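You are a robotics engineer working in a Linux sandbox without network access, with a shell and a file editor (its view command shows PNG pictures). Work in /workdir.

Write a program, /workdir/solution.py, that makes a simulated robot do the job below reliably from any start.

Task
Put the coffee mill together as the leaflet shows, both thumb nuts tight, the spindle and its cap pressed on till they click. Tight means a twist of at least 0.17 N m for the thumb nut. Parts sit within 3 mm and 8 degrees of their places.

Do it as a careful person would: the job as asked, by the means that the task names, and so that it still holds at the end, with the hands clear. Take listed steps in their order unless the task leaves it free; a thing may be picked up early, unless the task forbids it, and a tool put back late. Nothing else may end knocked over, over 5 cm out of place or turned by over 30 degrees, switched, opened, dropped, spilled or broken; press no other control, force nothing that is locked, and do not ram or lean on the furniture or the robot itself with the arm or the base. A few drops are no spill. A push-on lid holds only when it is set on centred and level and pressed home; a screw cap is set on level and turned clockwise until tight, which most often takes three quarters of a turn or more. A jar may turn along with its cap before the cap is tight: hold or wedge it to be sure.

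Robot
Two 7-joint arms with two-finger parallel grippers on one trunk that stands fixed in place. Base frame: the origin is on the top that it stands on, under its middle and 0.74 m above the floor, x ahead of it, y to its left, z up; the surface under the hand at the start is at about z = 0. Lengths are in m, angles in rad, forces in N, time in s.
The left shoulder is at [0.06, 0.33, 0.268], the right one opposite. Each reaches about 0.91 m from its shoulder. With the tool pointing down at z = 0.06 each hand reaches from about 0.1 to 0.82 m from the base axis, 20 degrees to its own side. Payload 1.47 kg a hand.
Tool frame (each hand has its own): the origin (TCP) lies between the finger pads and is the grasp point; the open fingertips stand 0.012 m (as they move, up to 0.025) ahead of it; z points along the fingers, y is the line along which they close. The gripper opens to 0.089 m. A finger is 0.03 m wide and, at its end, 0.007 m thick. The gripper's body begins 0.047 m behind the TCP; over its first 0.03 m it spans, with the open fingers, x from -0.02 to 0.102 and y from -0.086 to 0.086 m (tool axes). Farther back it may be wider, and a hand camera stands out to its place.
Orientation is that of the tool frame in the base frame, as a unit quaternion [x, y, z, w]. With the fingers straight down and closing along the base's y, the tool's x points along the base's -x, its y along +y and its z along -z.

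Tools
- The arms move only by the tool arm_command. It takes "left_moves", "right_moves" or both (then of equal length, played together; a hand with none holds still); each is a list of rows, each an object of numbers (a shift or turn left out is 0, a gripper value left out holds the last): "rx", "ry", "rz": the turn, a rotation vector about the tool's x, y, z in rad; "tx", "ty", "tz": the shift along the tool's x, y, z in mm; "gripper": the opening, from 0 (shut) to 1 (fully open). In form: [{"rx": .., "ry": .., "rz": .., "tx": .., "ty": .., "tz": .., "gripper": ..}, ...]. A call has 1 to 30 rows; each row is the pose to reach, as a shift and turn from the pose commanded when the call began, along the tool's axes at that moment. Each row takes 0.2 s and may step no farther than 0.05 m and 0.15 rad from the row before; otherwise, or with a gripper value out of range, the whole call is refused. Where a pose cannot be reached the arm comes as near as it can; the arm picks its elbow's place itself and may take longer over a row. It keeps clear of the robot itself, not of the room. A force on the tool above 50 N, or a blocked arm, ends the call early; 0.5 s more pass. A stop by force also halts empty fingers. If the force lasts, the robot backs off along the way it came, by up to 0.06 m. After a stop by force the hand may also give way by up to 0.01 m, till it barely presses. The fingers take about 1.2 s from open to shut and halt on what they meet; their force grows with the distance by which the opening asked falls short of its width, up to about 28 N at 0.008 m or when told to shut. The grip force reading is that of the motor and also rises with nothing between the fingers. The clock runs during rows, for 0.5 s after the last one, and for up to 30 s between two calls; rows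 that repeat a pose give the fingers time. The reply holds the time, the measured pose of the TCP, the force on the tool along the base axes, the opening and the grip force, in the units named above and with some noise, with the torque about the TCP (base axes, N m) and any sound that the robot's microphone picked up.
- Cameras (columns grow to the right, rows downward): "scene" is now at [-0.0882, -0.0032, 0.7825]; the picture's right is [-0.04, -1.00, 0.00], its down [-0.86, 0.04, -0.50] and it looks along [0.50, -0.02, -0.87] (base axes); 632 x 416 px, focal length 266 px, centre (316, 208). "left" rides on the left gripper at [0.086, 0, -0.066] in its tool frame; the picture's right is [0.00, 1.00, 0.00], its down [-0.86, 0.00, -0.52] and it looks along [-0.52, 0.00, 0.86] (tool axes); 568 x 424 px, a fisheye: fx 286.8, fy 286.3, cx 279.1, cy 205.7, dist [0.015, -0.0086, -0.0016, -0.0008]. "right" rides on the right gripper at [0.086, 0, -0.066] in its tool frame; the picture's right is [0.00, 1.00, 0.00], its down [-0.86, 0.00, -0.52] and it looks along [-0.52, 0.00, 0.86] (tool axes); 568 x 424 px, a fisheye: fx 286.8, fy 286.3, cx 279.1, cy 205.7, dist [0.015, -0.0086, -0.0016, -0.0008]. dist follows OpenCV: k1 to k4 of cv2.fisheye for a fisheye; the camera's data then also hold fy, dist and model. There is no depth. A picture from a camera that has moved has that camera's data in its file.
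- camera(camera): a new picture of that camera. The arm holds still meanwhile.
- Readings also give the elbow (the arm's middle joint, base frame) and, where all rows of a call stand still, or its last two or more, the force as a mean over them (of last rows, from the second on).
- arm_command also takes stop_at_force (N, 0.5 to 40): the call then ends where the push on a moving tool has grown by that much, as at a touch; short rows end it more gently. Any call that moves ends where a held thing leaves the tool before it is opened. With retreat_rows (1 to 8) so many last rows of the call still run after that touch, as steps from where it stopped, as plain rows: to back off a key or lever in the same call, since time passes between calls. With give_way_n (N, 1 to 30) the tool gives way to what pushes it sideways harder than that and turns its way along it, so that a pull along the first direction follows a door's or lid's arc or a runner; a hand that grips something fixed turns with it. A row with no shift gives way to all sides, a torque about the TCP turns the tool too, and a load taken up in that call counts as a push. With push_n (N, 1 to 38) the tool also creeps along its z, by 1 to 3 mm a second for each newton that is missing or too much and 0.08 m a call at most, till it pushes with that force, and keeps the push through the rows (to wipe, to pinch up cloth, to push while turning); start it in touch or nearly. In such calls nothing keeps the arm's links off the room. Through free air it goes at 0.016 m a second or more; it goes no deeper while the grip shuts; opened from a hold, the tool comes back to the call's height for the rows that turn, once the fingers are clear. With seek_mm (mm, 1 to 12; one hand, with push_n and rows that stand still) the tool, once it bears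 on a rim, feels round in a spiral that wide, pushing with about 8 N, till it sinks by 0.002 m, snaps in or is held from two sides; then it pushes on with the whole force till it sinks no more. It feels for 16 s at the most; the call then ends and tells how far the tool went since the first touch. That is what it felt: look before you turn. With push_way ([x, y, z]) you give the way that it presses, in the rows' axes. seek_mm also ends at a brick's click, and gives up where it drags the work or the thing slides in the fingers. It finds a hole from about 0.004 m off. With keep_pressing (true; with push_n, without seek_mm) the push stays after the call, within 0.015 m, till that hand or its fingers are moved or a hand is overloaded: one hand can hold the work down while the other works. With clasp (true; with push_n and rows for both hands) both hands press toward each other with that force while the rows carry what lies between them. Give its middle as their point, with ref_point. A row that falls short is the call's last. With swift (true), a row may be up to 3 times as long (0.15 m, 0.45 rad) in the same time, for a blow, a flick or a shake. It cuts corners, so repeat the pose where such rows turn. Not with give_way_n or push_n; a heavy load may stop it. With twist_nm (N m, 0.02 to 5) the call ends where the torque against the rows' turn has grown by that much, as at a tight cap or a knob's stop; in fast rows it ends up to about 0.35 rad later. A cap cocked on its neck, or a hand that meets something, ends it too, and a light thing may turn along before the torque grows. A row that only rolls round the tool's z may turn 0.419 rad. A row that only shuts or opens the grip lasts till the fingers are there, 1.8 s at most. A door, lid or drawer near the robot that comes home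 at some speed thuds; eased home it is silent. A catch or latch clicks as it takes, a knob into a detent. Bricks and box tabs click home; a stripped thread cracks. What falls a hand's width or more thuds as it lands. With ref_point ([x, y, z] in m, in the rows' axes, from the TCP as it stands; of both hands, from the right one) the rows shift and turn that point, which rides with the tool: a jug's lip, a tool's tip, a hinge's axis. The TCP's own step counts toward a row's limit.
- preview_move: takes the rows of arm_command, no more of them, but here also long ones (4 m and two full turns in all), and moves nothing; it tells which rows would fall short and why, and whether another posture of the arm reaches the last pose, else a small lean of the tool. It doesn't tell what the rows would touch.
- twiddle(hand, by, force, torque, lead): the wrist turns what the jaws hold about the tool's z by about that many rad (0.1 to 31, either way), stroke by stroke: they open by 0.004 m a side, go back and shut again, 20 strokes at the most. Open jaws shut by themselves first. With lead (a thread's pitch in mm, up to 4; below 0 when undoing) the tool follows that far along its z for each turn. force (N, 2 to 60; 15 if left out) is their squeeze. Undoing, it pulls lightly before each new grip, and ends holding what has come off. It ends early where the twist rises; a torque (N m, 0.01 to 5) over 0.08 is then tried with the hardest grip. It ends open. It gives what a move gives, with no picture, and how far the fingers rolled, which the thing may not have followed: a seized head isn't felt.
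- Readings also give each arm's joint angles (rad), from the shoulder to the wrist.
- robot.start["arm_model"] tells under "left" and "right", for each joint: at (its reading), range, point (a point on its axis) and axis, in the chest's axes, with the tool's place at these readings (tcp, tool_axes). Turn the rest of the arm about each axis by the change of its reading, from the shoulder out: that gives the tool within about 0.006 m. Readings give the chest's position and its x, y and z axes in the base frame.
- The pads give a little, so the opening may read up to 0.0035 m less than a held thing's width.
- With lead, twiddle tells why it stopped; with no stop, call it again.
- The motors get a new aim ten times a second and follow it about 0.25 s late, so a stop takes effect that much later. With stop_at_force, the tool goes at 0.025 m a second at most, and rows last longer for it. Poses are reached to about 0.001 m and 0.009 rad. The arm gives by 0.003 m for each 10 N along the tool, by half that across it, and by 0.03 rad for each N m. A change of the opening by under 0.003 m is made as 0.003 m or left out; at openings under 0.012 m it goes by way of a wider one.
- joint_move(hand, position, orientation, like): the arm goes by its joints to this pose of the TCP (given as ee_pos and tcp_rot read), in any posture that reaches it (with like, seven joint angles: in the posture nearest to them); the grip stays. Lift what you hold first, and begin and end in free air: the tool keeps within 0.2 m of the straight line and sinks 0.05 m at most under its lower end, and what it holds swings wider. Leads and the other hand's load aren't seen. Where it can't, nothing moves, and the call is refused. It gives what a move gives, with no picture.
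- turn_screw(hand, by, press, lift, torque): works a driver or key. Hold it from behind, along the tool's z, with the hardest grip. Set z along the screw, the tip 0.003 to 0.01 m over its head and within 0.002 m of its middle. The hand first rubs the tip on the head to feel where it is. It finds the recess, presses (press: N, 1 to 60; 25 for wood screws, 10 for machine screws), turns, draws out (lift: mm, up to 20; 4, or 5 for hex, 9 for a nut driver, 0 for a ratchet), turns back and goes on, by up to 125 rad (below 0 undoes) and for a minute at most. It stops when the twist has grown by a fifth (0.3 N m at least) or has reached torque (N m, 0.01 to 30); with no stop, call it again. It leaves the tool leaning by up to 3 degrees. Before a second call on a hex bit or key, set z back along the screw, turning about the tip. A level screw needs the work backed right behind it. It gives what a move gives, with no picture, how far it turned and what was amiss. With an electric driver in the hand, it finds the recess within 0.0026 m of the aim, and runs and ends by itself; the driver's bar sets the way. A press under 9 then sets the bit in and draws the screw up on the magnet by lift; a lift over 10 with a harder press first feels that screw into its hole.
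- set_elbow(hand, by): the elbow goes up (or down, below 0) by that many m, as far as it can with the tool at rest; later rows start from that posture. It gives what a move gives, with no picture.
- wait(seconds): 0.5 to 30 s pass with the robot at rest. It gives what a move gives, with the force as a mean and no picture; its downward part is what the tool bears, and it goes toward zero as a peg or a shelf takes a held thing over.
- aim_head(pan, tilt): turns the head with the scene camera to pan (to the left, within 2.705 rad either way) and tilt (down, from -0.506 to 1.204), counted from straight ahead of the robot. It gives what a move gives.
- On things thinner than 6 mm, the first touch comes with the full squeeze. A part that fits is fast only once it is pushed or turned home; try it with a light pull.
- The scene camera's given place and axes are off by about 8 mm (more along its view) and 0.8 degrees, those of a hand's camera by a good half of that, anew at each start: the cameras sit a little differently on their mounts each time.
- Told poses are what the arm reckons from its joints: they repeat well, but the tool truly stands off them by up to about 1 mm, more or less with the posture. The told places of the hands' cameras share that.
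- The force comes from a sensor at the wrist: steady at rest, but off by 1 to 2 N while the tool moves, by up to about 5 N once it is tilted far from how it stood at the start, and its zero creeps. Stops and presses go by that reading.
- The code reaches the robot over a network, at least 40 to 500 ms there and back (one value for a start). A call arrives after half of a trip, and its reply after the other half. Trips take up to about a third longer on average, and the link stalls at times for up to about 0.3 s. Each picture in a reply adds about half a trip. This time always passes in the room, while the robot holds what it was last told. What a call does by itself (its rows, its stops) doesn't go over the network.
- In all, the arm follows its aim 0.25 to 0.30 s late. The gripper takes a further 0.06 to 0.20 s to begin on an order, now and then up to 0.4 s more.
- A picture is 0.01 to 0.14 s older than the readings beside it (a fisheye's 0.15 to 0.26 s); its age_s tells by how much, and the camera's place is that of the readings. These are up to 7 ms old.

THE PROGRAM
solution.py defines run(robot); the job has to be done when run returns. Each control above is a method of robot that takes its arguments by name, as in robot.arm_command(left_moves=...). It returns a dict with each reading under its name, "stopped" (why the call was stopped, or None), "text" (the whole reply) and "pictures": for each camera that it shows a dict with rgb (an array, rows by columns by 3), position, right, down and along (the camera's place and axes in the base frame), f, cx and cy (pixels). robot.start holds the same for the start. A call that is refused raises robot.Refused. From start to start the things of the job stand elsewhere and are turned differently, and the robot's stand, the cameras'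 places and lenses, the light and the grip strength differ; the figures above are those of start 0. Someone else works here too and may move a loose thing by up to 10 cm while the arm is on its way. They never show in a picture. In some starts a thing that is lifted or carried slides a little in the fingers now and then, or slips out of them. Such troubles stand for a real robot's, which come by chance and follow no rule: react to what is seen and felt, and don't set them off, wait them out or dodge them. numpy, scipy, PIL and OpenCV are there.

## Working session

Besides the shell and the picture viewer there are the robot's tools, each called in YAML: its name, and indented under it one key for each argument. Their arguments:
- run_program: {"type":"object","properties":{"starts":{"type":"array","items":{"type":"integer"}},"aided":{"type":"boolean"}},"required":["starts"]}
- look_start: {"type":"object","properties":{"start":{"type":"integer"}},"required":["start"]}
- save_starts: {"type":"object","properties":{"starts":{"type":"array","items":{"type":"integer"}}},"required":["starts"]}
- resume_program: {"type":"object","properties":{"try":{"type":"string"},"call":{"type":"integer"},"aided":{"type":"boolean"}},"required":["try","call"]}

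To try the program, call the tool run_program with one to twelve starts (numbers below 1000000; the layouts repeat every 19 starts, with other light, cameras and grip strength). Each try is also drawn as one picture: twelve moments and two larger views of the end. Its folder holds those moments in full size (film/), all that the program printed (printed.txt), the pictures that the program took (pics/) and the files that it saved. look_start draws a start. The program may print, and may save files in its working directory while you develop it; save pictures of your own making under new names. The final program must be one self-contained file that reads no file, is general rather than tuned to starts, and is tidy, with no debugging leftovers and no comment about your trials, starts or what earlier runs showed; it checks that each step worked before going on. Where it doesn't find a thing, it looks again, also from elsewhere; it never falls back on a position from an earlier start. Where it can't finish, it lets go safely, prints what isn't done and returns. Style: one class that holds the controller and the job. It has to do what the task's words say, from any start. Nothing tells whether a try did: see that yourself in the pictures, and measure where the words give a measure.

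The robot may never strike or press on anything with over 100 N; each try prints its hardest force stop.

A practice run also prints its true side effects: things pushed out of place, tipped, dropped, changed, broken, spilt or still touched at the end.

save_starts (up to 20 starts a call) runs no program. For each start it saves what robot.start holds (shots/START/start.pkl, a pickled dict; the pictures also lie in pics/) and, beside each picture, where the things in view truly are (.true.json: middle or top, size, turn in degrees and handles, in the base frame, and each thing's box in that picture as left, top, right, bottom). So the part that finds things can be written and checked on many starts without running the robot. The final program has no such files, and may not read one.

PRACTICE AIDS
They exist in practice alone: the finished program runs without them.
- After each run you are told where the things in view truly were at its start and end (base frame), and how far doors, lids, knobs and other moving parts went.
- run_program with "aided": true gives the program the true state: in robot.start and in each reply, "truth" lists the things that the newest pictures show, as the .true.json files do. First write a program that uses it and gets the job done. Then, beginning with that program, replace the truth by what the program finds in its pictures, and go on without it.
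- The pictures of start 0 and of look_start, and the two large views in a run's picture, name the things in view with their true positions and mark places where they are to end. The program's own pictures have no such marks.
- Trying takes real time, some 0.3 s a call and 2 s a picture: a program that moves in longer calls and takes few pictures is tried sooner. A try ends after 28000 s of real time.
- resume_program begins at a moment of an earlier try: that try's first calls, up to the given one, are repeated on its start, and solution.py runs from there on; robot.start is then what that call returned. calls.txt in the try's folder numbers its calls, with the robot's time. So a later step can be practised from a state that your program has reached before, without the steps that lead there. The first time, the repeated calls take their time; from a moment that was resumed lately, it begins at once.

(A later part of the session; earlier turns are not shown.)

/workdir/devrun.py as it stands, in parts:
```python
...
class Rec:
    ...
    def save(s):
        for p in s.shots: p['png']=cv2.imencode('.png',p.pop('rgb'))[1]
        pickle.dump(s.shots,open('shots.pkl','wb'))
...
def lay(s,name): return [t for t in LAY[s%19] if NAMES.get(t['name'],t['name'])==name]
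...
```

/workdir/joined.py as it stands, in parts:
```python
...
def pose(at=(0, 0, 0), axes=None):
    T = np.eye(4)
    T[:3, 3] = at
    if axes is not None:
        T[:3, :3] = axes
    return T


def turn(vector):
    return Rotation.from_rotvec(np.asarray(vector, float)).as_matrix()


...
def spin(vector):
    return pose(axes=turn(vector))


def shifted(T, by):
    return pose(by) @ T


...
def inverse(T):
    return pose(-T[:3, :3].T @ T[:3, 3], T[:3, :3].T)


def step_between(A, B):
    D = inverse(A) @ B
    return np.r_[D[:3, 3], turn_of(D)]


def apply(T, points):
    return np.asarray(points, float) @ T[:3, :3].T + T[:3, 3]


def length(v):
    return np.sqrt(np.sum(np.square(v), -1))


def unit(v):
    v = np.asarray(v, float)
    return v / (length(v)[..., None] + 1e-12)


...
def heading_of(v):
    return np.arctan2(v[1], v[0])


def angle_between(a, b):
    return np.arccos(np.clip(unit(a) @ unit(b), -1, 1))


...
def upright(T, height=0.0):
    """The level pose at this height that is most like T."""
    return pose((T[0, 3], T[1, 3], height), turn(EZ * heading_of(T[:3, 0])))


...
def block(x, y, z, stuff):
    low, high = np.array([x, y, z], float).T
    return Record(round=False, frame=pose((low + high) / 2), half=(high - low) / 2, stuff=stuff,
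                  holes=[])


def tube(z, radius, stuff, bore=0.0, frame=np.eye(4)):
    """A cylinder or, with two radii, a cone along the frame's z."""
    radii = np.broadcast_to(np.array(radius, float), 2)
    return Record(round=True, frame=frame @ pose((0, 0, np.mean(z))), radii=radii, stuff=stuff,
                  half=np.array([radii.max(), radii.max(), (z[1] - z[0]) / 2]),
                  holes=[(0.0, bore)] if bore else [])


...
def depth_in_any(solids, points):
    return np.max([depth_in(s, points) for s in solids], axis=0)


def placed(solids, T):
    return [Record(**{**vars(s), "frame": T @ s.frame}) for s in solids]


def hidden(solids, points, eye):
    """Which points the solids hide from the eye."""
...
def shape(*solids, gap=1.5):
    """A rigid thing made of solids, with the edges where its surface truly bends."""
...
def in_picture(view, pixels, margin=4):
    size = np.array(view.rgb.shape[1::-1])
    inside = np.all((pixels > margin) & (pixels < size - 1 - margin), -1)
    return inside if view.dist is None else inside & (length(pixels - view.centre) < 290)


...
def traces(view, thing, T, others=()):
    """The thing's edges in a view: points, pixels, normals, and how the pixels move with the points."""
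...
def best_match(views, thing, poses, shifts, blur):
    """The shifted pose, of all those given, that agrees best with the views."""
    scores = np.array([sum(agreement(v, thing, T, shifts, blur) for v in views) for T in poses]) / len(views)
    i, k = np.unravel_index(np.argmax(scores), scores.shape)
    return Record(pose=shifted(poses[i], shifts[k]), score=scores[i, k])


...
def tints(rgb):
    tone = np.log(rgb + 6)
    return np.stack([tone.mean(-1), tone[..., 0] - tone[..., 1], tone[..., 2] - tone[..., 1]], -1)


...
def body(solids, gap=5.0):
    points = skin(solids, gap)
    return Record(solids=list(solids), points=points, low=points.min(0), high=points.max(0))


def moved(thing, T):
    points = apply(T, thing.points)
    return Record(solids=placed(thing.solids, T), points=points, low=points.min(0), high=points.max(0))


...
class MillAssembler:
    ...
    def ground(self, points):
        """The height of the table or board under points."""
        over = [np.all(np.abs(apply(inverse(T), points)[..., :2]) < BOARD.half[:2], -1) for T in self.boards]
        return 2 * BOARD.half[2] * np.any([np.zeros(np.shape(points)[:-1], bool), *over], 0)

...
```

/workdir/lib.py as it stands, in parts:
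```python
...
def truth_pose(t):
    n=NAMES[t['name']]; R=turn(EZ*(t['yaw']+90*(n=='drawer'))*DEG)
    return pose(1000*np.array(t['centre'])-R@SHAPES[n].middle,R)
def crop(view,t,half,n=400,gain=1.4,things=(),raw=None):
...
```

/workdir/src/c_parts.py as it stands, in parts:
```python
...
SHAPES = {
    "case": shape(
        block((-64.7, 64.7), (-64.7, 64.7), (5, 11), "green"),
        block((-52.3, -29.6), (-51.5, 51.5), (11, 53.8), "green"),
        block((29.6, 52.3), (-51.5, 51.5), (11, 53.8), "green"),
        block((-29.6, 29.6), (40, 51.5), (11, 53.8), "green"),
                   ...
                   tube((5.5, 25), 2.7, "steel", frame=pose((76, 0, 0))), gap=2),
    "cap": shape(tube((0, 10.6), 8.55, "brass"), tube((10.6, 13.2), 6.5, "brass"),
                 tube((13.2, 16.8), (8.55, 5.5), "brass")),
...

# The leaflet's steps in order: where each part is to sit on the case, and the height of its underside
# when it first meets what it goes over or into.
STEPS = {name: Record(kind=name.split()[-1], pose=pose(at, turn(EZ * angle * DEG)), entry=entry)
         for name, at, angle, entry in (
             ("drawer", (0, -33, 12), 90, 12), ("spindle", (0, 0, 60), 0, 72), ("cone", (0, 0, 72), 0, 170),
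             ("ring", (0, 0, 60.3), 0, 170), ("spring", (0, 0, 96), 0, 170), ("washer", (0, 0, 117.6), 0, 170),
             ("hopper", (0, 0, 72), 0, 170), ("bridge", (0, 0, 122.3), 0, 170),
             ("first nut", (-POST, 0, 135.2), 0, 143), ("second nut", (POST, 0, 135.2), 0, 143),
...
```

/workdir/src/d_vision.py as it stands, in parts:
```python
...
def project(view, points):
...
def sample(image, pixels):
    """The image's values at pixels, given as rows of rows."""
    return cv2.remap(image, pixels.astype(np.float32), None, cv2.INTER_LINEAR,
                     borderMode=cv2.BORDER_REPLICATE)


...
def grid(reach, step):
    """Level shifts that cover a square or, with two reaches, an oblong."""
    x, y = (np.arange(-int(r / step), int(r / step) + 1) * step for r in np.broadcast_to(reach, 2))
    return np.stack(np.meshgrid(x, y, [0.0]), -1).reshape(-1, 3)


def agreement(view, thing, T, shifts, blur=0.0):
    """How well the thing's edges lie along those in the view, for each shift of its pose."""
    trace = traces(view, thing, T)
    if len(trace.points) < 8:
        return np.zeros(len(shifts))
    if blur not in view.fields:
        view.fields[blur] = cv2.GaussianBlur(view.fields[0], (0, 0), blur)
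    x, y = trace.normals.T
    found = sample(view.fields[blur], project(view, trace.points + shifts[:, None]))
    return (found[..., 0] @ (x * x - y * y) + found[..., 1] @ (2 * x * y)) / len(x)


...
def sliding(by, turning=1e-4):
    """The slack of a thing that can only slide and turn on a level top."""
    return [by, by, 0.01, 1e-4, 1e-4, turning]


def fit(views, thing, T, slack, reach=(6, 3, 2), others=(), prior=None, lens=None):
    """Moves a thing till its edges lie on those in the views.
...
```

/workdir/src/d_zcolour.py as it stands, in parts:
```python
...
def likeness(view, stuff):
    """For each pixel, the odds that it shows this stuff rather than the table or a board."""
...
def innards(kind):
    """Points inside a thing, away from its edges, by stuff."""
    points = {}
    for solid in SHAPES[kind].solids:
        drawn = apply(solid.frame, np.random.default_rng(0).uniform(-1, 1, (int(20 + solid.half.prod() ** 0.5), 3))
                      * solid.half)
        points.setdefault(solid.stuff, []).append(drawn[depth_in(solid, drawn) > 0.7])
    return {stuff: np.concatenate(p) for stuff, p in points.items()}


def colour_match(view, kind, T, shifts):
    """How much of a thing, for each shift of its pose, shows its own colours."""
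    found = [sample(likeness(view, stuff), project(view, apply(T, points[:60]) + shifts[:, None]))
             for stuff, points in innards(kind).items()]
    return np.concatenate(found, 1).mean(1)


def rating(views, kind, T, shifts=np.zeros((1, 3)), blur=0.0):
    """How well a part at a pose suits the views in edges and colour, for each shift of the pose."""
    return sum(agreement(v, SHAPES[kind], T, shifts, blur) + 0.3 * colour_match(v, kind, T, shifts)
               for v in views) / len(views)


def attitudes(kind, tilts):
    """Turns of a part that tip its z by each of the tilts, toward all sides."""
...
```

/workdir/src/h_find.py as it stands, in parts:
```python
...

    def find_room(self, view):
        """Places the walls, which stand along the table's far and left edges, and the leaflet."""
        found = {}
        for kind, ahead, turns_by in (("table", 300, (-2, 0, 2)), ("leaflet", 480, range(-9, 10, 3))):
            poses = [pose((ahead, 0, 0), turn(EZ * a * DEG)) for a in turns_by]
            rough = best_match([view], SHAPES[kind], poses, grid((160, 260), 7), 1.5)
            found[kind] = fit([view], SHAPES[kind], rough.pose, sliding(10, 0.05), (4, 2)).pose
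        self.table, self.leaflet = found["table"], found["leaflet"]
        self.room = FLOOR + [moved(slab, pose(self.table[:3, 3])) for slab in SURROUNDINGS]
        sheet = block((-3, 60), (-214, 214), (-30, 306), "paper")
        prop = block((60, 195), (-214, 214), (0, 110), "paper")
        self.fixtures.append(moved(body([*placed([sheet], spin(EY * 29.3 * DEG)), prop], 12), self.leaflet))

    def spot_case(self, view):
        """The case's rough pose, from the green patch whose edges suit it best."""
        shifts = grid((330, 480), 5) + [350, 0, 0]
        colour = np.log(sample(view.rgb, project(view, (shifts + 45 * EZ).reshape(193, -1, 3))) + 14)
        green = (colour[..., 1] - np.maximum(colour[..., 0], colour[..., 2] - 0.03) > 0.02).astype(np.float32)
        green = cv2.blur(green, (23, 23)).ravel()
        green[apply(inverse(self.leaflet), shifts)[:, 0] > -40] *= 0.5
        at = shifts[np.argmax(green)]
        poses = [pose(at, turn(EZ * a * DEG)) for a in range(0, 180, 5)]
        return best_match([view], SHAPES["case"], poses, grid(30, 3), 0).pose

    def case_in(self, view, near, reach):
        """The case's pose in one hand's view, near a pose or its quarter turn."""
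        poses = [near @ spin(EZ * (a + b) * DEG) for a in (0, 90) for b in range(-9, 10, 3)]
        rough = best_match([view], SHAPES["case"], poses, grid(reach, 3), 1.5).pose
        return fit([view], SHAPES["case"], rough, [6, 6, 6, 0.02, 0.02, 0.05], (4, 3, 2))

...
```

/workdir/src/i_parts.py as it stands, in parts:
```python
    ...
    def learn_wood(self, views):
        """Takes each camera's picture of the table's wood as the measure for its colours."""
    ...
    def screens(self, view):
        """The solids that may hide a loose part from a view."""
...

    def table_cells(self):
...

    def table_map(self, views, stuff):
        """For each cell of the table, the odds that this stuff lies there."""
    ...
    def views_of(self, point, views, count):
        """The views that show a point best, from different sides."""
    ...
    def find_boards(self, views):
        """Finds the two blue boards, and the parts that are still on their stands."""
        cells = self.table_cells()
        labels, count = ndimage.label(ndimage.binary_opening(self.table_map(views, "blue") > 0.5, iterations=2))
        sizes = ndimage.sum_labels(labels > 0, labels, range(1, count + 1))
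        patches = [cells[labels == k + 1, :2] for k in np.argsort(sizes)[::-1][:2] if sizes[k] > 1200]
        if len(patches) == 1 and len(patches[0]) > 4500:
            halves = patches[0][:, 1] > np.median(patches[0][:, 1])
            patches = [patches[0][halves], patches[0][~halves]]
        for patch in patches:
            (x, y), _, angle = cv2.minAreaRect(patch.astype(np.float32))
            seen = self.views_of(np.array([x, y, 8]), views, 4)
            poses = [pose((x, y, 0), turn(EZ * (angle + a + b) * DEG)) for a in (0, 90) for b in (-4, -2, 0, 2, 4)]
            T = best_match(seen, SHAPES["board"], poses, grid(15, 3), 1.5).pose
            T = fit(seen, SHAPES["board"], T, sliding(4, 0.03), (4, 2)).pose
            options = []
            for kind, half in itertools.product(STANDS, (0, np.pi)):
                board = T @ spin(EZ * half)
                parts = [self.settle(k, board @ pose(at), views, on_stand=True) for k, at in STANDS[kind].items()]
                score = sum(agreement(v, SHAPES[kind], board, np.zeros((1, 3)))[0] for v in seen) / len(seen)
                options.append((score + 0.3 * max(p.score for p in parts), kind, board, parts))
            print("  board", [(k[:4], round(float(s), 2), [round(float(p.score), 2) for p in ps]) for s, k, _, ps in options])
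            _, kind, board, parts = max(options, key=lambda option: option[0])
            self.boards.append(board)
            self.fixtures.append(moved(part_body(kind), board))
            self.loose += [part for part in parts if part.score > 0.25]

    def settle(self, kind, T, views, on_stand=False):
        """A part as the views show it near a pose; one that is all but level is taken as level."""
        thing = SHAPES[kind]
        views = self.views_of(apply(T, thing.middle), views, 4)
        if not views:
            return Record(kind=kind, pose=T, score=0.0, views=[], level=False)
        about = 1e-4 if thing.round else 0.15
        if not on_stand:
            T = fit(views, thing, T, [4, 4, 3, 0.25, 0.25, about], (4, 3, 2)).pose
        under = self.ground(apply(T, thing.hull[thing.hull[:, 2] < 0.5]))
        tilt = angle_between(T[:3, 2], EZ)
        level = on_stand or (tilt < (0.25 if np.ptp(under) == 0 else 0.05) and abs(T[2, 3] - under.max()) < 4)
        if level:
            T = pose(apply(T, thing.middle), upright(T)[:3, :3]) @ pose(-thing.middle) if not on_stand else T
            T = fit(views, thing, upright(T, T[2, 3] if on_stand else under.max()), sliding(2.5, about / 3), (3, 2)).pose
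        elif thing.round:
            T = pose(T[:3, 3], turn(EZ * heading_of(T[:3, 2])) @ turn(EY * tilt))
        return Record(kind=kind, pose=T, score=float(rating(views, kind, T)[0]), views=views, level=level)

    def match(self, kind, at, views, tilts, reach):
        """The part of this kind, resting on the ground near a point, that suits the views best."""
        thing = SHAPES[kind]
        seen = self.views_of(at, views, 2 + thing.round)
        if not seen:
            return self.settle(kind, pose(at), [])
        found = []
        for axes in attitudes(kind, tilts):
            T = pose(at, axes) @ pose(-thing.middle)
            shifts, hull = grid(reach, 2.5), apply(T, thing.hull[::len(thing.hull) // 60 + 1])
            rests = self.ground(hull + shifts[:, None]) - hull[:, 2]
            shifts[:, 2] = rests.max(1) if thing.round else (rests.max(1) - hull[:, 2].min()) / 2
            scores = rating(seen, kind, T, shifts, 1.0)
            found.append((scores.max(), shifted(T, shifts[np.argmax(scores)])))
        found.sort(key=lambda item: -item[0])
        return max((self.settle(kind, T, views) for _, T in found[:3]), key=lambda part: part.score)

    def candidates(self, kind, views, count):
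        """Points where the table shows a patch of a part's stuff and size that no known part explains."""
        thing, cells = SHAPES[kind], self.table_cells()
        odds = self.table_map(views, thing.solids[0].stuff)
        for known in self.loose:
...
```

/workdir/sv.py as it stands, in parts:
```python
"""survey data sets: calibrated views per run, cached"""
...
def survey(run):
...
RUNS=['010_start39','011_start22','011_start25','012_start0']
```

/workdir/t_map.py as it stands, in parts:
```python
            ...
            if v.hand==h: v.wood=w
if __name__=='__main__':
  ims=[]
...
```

View /workdir/v/a.png

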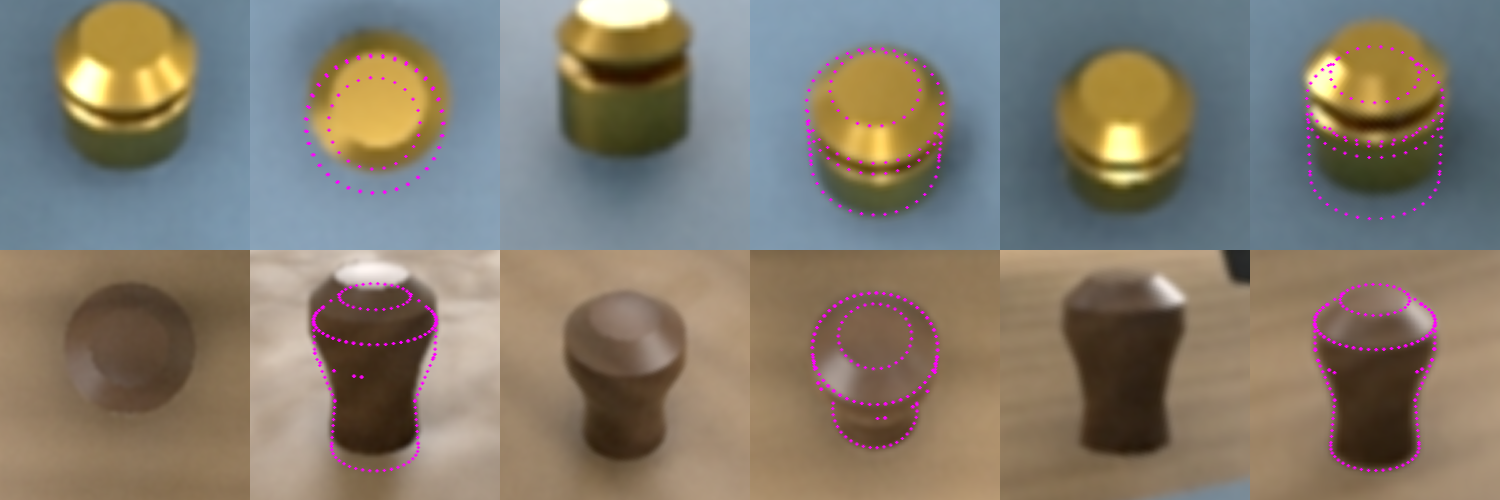

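```bash
cd /workdir; python - <<'E'
p='src/c_parts.py'; s=open(p).read()
s=s.replace('"cap": shape(tube((0, 10.6), 8.55, "brass"),','"cap": shape(tube((0, 10.6), 8.55, "brass", bore=4),')
open(p,'w').write(s)
p='src/d_vision.py'; s=open(p).read()
s=s.replace('''def agreement(''','''def project_shifted(view, points, shifts):
    """The pixels of points for each shift; for a small thing, from how its middle's surroundings move."""
    middle = points.mean(0)
    if len(shifts) < 20 or length(points - middle).max() > 70:
        return project(view, points + shifts[:, None])
    probes = middle + np.r_[np.zeros((1, 3)), np.eye(3)]
    moves = project(view, probes + shifts[:, None]) - project(view, probes)
    return project(view, points) + moves[:, :1] + (points - middle) @ (moves[:, 1:] - moves[:, :1])


def agreement(''')
s=s.replace("project(view, trace.points + shifts[:, None]))","project_shifted(view, trace.points, shifts))")
open(p,'w').write(s)
p='src/d_zcolour.py'; s=open(p).read()
s=s.replace('''    found = [sample(likeness(view, stuff), project(view, apply(T, points[:60]) + shifts[:, None]))
             for stuff, points in innards(kind).items()]
    return np.concatenate(found, 1).mean(1)''','''    return np.mean([sample(likeness(view, stuff), project_shifted(view, apply(T, points), shifts)).mean(1)
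                    for stuff, points in innards(kind).items()], 0)''')
s=s.replace('''    return {stuff: np.concatenate(p) for stuff, p in points.items()}''','''    return {stuff: np.random.default_rng(0).permutation(np.concatenate(p))[:40] for stuff, p in points.items()}''')
open(p,'w').write(s)
p='src/i_parts.py'; s=open(p).read()
a=s.index('    def settle(')
s=s[:a]+'''    def settle(self, kind, T, views, on_stand=False):
        """A part as the views show it near a pose; one that is all but level is taken as level."""
        thing = SHAPES[kind]
        views = self.views_of(apply(T, thing.middle), views, 4)
        if not views:
            return Record(kind=kind, pose=T, score=0.0, views=[], level=False)
        about = 1e-4 if thing.round else 0.15
        level, doubt = on_stand, 0.2 * (len(views) == 1)
        if not on_stand:
            T = fit(views, thing, T, [4, 4, 3, 0.25, 0.25, about], (4, 3, 2)).pose
            hull, tilt = apply(T, thing.hull), angle_between(T[:3, 2], EZ)
            under = self.ground(hull)
            level = tilt < (0.05 if np.ptp(under) else 0.3) and abs(hull[:, 2].min() - under.max()) < 4.5
            if level:
                T = pose(apply(T, thing.middle), upright(T)[:3, :3]) @ pose(-thing.middle)
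                T[2, 3] = under.max()
            else:
                steady = np.ptp(under) > 0 or tilt > 2.9 or abs(tilt - np.pi / 2) < 0.35
                doubt += (0.04 if steady else 0.15) + 0.05 * max(0, abs((hull[:, 2] - under).min()) - 1.2)
                if thing.round:
                    T = pose(T[:3, 3], turn(EZ * heading_of(T[:3, 2])) @ turn(EY * tilt))
        if level:
            T = fit(views, thing, T, sliding(2.5, about / 3), (3, 2)).pose
        return Record(kind=kind, pose=T, score=float(rating(views, kind, T)[0] - doubt), views=views, level=level)

    def match(self, kind, at, views, tilts):
        """The part of this kind, resting on the ground near a point, that suits the views best."""
        thing = SHAPES[kind]
        seen = self.views_of(at, views, 2 + thing.round)
        if not seen:
            return self.settle(kind, pose(at), [])
        found, size = [], length(thing.hull - thing.middle).max()
        for axes in attitudes(kind, tilts):
            T = pose(at, axes) @ pose(-thing.middle)
            shifts, hull = grid(6 + 0.6 * size, 1.8 + size / 40), apply(T, thing.hull[::len(thing.hull) // 40 + 1])
            rests = (self.ground(hull + shifts[:, None]) - hull[:, 2]).max(1)
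            shifts[:, 2] = rests if thing.round else (rests + self.ground(at + shifts) - hull[:, 2].min()) / 2
            scores = rating(seen, kind, T, shifts, 0.6 + size / 70)
            found.append((scores.max(), shifted(T, shifts[np.argmax(scores)])))
        chosen = []
        for _, T in sorted(found, key=lambda item: -item[0]):
            if len(chosen) < 3 and all(length(step_between(T, other)[3:]) > 0.3 for other in chosen):
                chosen.append(T)
        return max((self.settle(kind, T, views) for T in chosen), key=lambda part: part.score)

    def candidates(self, kind, views, count, within=None):
        """Points where the table shows a patch of a part's stuff and size that nothing known explains."""
        thing, cells = SHAPES[kind], self.table_cells()
        stuff = thing.solids[0].stuff
        odds = self.table_map(views, stuff)
        if kind == "ring":
            odds = np.maximum(odds, self.table_map(views, "dark"))
        x, y, _ = np.moveaxis(apply(inverse(self.leaflet), cells), -1, 0)
        odds[(np.abs(y) < 222) & (np.abs(x - 15) < 35)] = 0
        for known in self.loose:
            hull = apply(known.pose, SHAPES[known.kind].hull)
            if known.kind != "spindle" or not known.level:
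                marks = apply(inverse(self.table), hull)[:, :2] / 4 + np.array(odds.shape[::-1]) // 2
                cv2.fillConvexPoly(odds, cv2.convexHull(marks.round().astype(np.int32)), 0)
        size = max(thing.solids[0].half[1], 7) / 4
        response = cv2.GaussianBlur(odds, (0, 0), 0.6 * size) - cv2.GaussianBlur(odds, (0, 0), 1.8 * size)
        if within is not None:
            response[length((cells - within[0])[..., :2]) > within[1]] = 0
        for _ in range(count):
            best = np.unravel_index(np.argmax(response), response.shape)
            if response[best] > 0.04:
                yield cells[best]
            response[length(cells - cells[best]) < 6 * size + 12] = 0

    def missing(self):
        kinds = [step.kind for name, step in STEPS.items() if name not in self.built]
        for part in (*self.loose, *filter(None, self.held.values())):
            if part.kind in kinds:
                kinds.remove(part.kind)
        return kinds

    def admit(self, parts, least):
        """Takes the best of the parts found as known, if they are missed and stand in no other's place."""
        for part in sorted(parts, key=lambda p: -p.score):
            inside = apply(part.pose, np.concatenate(list(innards(part.kind).values())))
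            taken = any(length(middle_of(p) - middle_of(part)) < 16
                        or np.mean(depth_in_any(placed(SHAPES[p.kind].solids, p.pose), inside) > 0) > 0.2
                        for p in self.loose)
            if part.score > least and part.kind in self.missing() and not taken:
                self.loose.append(part)

    def find_parts(self, views, within=None):
        """Looks for the missing parts in the views: first standing as they should, then any way round."""
        found = []
        for kind in sorted(set(self.missing()), key=lambda k: SHAPES[k].round):
            found += [self.match(kind, at, views, (0,)) for at in self.candidates(kind, views, 3 + (kind == "nut"), within)]
        self.admit(found, 0.78)
        for kind in sorted(set(self.missing())):
            for at in self.candidates(kind, views, 4, within):
                found += [self.match(kind, at, views, tilts) for tilts in ((0,), ODD_TILTS.get(kind, (24, 48, 90, 180)))]
        print("  rivals", [(p.kind, round(p.score, 2)) for p in sorted(found, key=lambda p: -p.score) if p.score > .45 and p.kind in self.missing()])
        self.admit(found, 0.5)
'''
s=s.replace("if part.score > 0.25]","if part.score > 0.35]").replace('''            print("  board", [(k[:4], round(float(s), 2), [round(float(p.score), 2) for p in ps]) for s, k, _, ps in options])
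''','')
open(p,'w').write(s)
p='src/c_parts.py'; s=open(p).read()
s=s.replace('''# The leaflet's steps''','''# The tilts besides upright at which a part may be found, where they differ from those of most parts.
ODD_TILTS = {"drawer": (10, -10), "crank": (180, 90, -90), "bridge": (90,), "spindle": (90,), "spring": (30, 90),
             "washer": (20,), "hopper": (12, 90, 180), "ring": (18, 90)}

# The leaflet's steps''')
s+='''

def middle_of(part):
    return apply(part.pose, SHAPES[part.kind].middle)
'''
open(p,'w').write(s)
E
cat > t_det.py <<'E'
from sv import *
import sys
def err(s,p):
    c=middle_of(p); ts=lay(s,p.kind); t=min(ts,key=lambda t:length(np.array(t['centre'])*1000-c))
    return c-np.array(t['centre'])*1000,t['tilt']
def report(m,s):
    out=[]
    for p in m.loose:
        e,t=err(s,p); a=np.degrees(angle_between(p.pose[:3,2],EZ))
        out.append(f"{p.kind} {p.score:.2f}"+(f" E{e.round(0).tolist()}" if length(e)>2 else '')+(f" T{a:.0f}/{t}" if a>1 or t>1 else ''))
    print('   ',', '.join(out),'MISSING' if m.missing() else '',m.missing() or '')
if __name__=='__main__':
  for run in sys.argv[1:] or RUNS:
    m,V,sc,s=survey(run); t0=time.time(); m.learn_wood(V); m.find_boards(V); m.find_parts(V)
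    print(run,round(time.time()-t0,1)); report(m,s)
E
python t_det.py
```

```text
  rivals [('grip', 0.86), ('grip', 0.53), ('grip', 0.53)]
010_start39 15.7
    bridge 0.96, spindle 0.60, spring 0.82, washer 0.95, collar 1.07, nut 0.97, ring 0.93, nut 0.93, hopper 0.91 T12/9, cone 0.88, cap 0.86, drawer 0.80, crank 0.80 T7/7, grip 0.86 T179/180  
  rivals [('crank', 1.0), ('crank', 1.0), ('cone', 0.85), ('spring', 0.78), ('spring', 0.77), ('spring', 0.77), ('drawer', 0.76), ('drawer', 0.76), ('drawer', 0.76), ('drawer', 0.76), ('drawer', 0.76), ('drawer', 0.76), ('cone', 0.71), ('cone', 0.62), ('cone', 0.62), ('crank', 0.56), ('crank', 0.5)]
011_start22 38.0
    spindle 0.46, washer 1.03, bridge 1.00, collar 1.09, nut 1.05 T11/0, nut 1.03, cap 0.94, hopper 0.93, grip 0.85, crank 1.00, cone 0.85 T24/26, spring 0.78, drawer 0.76 MISSING ['ring']
  rivals [('nut', 1.01), ('grip', 0.85), ('grip', 0.84), ('nut', 0.74)]
011_start25 16.2
    spindle 0.51, washer 1.00, bridge 0.99, collar 1.05, nut 1.01, cap 0.92, ring 0.90, crank 0.90, hopper 0.89, cone 0.83, drawer 0.82 T5/5, spring 0.80, grip 0.85, nut 0.74 E[-0.0, 0.0, 2.0] T52/51  
  rivals [('spring', 0.78), ('spring', 0.78), ('spring', 0.77), ('spring', 0.49)]
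012_start0 14.1
    bridge 0.95, spindle 0.53, washer 1.02, nut 1.11, collar 1.07, crank 1.01, cone 0.97, nut 0.95, cap 0.94, hopper 0.89, grip 0.83, drawer 0.82, spring 0.78 MISSING ['ring']
```

```bash
cd /workdir; cat > t_r.py <<'E'
from t_det import *
ims=[]
for run in ('011_start22','012_start0'):
    m,V,sc,s=survey(run); m.learn_wood(V); m.find_boards(V)
    T=truth_pose(lay(s,'ring')[0]); p=m.settle('ring',T,V); print(p.score,T[:3,3],[c.round() for c in m.candidates('ring',V,6)])
    ims+=[crop(v,middle_of(p),40,300,things=[(SHAPES['ring'],p.pose)]) for v in p.views[:3]]
    o=np.maximum(m.table_map(V,'steel'),m.table_map(V,'dark')); ims.append(cv2.resize(np.dstack([(255*o).astype(np.uint8)]*3),(300,300)))
save('v/a.png',ims,4)
E
python t_r.py
```

```text
0.975497359954105 [184.  129.    0.1] [array([341., 603.,  14.]), array([485., 604.,  14.]), array([429., 604.,  14.]), array([549., 604.,  14.]), array([184., 130.,  14.]), array([597., 605.,  14.])]
0.9138101350983138 [452.  311.    8.1] [array([ 495., -656.,   14.]), array([ 447., -655.,   14.]), array([ 559., -656.,   14.]), array([ 399., -654.,   14.]), array([ 607., -657.,   14.]), array([ 351., -654.,   14.])]
```

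View /workdir/v/a.png

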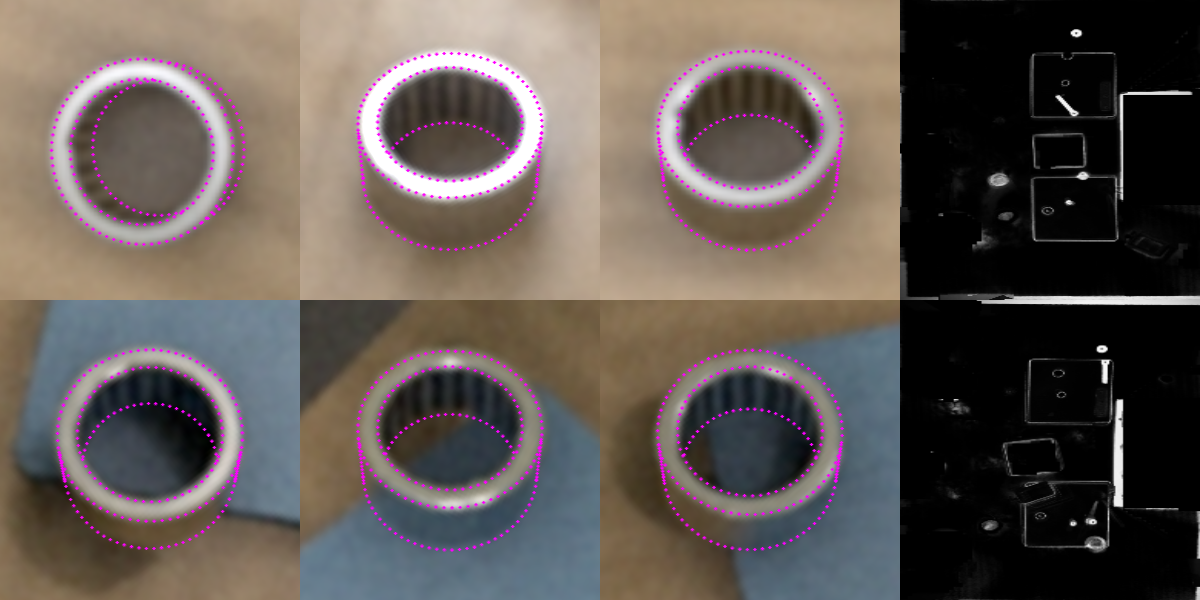

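```bash
cd /workdir; python - <<'E'
p='src/h_find.py'; s=open(p).read()
a=s.index('    def find_room('); b=s.index('    def spot_case')
s=s[:a]+'''    def find_room(self, view):
        """Finds the table and the leaflet roughly, in the head's picture."""
        found = []
        for kind, ahead, turns_by in (("table", 300, (-2, 0, 2)), ("leaflet", 480, range(-9, 10, 3))):
            poses = [pose((ahead, 0, 0), turn(EZ * a * DEG)) for a in turns_by]
            rough = best_match([view], SHAPES[kind], poses, grid((160, 260), 7), 1.5)
            found.append(fit([view], SHAPES[kind], rough.pose, sliding(10, 0.05), (4, 2)).pose)
        self.place_room(*found)

    def refine_room(self, views):
        found = []
        for kind, T in (("table", self.table), ("leaflet", self.leaflet)):
            seen = sorted(views, key=lambda v: -len(traces(v, SHAPES[kind], T).points) / length(
                apply(T, SHAPES[kind].hull) - v.camera[:3, 3]).min())[:8]
            poses = [T @ spin(EZ * a * DEG) for a in (-1.5, 0, 1.5)]
            rough = best_match(seen, SHAPES[kind], poses, grid(36, 3), 1.5)
            found.append(fit(seen, SHAPES[kind], rough.pose, sliding(4, 0.02), (4, 2)).pose)
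            print("  room", kind, step_between(T, found[-1])[[0, 1, 5]] * [1, 1, 57], found[-1][:2, 3], round(rough.score, 2))
        self.place_room(*found)

    def place_room(self, table, leaflet):
        """Sets up the walls, which stand along the table's far and left edges, and the leaflet."""
        self.table, self.leaflet = table, leaflet
        self.room = FLOOR + [moved(slab, pose(table[:3, 3])) for slab in SURROUNDINGS]
        sheet = block((-3, 60), (-214, 214), (-30, 306), "paper")
        prop = block((60, 195), (-214, 214), (0, 110), "paper")
        self.fixtures[:1] = [moved(body([*placed([sheet], spin(EY * 29.3 * DEG)), prop], 12), leaflet)]

'''+s[b:]
s+='''
    def find_opening(self, views):
        """Turns the case's frame so that its -y is the side where the wall is darker in the middle."""
        def wall(xs):
            return np.array(list(itertools.product(xs, [-52], (16, 22, 28, 34))))

        patches = wall((-20, -10, 0, 10, 20)), wall((-45, -37, 37, 45))
        shades = []
        for T in (self.case, self.case @ spin(EZ * np.pi)):
            total, weight = -0.2, 1.0
            for view in views:
                middle, flanks = (apply(T, p) for p in patches)
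                eye, points = view.camera[:3, 3], np.r_[middle, flanks]
                seen = in_picture(view, project(view, points)) & ~hidden(self.screens(view), points, eye)
                if seen.mean() > 0.7 and length(eye - T[:3, 3]) < 450:
                    tone = tints(sample(view.rgb, project(view, points)[None]))[0, :, 0]
                    inner = np.arange(len(points)) < len(middle)
                    share = 6 * (unit(eye - middle.mean(0)) @ -T[:3, 1]) ** 2
                    total += share * (np.median(tone[seen & inner]) - np.median(tone[seen & ~inner]))
                    weight += share
            edges = sum(agreement(v, SHAPES["case"], T, np.zeros((1, 3)))[0] for v in views)
            print("  opening", round(total / weight, 2), round(weight, 1), round(edges, 2))
            shades.append(total / weight - 2 * edges)
        if shades[1] < shades[0]:
            self.case = self.case @ spin(EZ * np.pi)
'''
open(p,'w').write(s)
p='src/i_parts.py'; s=open(p).read()
s=s.replace('''        response = cv2.GaussianBlur(odds, (0, 0), 0.6 * size) - cv2.GaussianBlur(odds, (0, 0), 1.8 * size)
''','''        odds[:5] = odds[-5:] = odds[:, -5:] = 0
        response = cv2.GaussianBlur(odds, (0, 0), 0.6 * size) - cv2.GaussianBlur(odds, (0, 0), 1.8 * size)
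        if thing.round and kind != "spindle":
            xx, xy, yy = (ndimage.gaussian_filter(odds, 0.8 * size, order) for order in ((0, 2), (1, 1), (2, 0)))
            response -= 0.5 * size ** 2 * np.hypot(xx - yy, 2 * xy)
''').replace("(np.abs(x - 15) < 35)","(np.abs(x - 20) < 30)")
open(p,'w').write(s)
s=open('t_det.py').read()
s=s.replace("m.learn_wood(V); m.find_boards(V); m.find_parts(V)","m.refine_room(V); C=m.case; m.find_opening(V); assert C is m.case; m.learn_wood(V); m.find_boards(V); m.find_parts(V)")
open('t_det.py','w').write(s)
E
python t_det.py | grep -v rivals
```

```text
  room table [ 1.85 -0.87 -0.59] [275.75 101.93] 0.45
  room leaflet [-3.93 -8.93 -0.4 ] [463.03  65.96] 0.68
  opening -0.14 2.5 12.19
  opening -0.12 2.3 12.05
010_start39 15.2
    bridge 0.96, spindle 0.60, spring 0.82, washer 0.94, collar 1.07, nut 0.97, ring 0.93, nut 0.93, hopper 0.92 T11/9, cone 0.89, cap 0.86, crank 0.80 T7/7, drawer 0.80, grip 0.86 T179/180  
  room table [  6.35 -17.03  -0.2 ] [322.95  -6.15] 0.42
  room leaflet [-2.04 -5.7  -0.12] [506.17   1.48] 0.65
  opening -0.28 1.2 12.18
  opening -0.06 4.3 12.14
011_start22 24.5
    spindle 0.46, washer 1.03, bridge 1.00, collar 1.09, nut 1.05 T11/0, nut 1.03, crank 1.00, ring 0.96, cap 0.94, hopper 0.93, grip 0.85, cone 0.80 T21/26, spring 0.78, drawer 0.76  
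  room table [-2.14  5.66  0.36] [325.46  53.91] 0.38
  room leaflet [9.84 1.67 0.38] [532.78  88.36] 0.61
  opening -0.16 3.4 12.17
  opening -0.14 1.6 12.11
011_start25 15.3
    spindle 0.51, washer 1.00, bridge 0.99, collar 1.05, nut 1.01, cap 0.92, ring 0.90, crank 0.90, hopper 0.90, cone 0.83, drawer 0.82 T6/5, spring 0.80, grip 0.85, nut 0.75 E[-0.0, 0.0, 2.0] T52/51  
  room table [-6.25  7.11  0.64] [325.25 -54.07] 0.34
  room leaflet [-13.04   3.96   0.12] [506.28 -49.86] 0.63
  opening -0.43 6.4 11.43
  opening -0.06 6.5 11.28
012_start0 14.4
    bridge 0.95, spindle 0.53, washer 1.02, nut 1.10, collar 1.07, crank 1.01, cone 0.97, ring 0.95, nut 0.95, cap 0.94, hopper 0.89, grip 0.83, drawer 0.82, spring 0.78  
```

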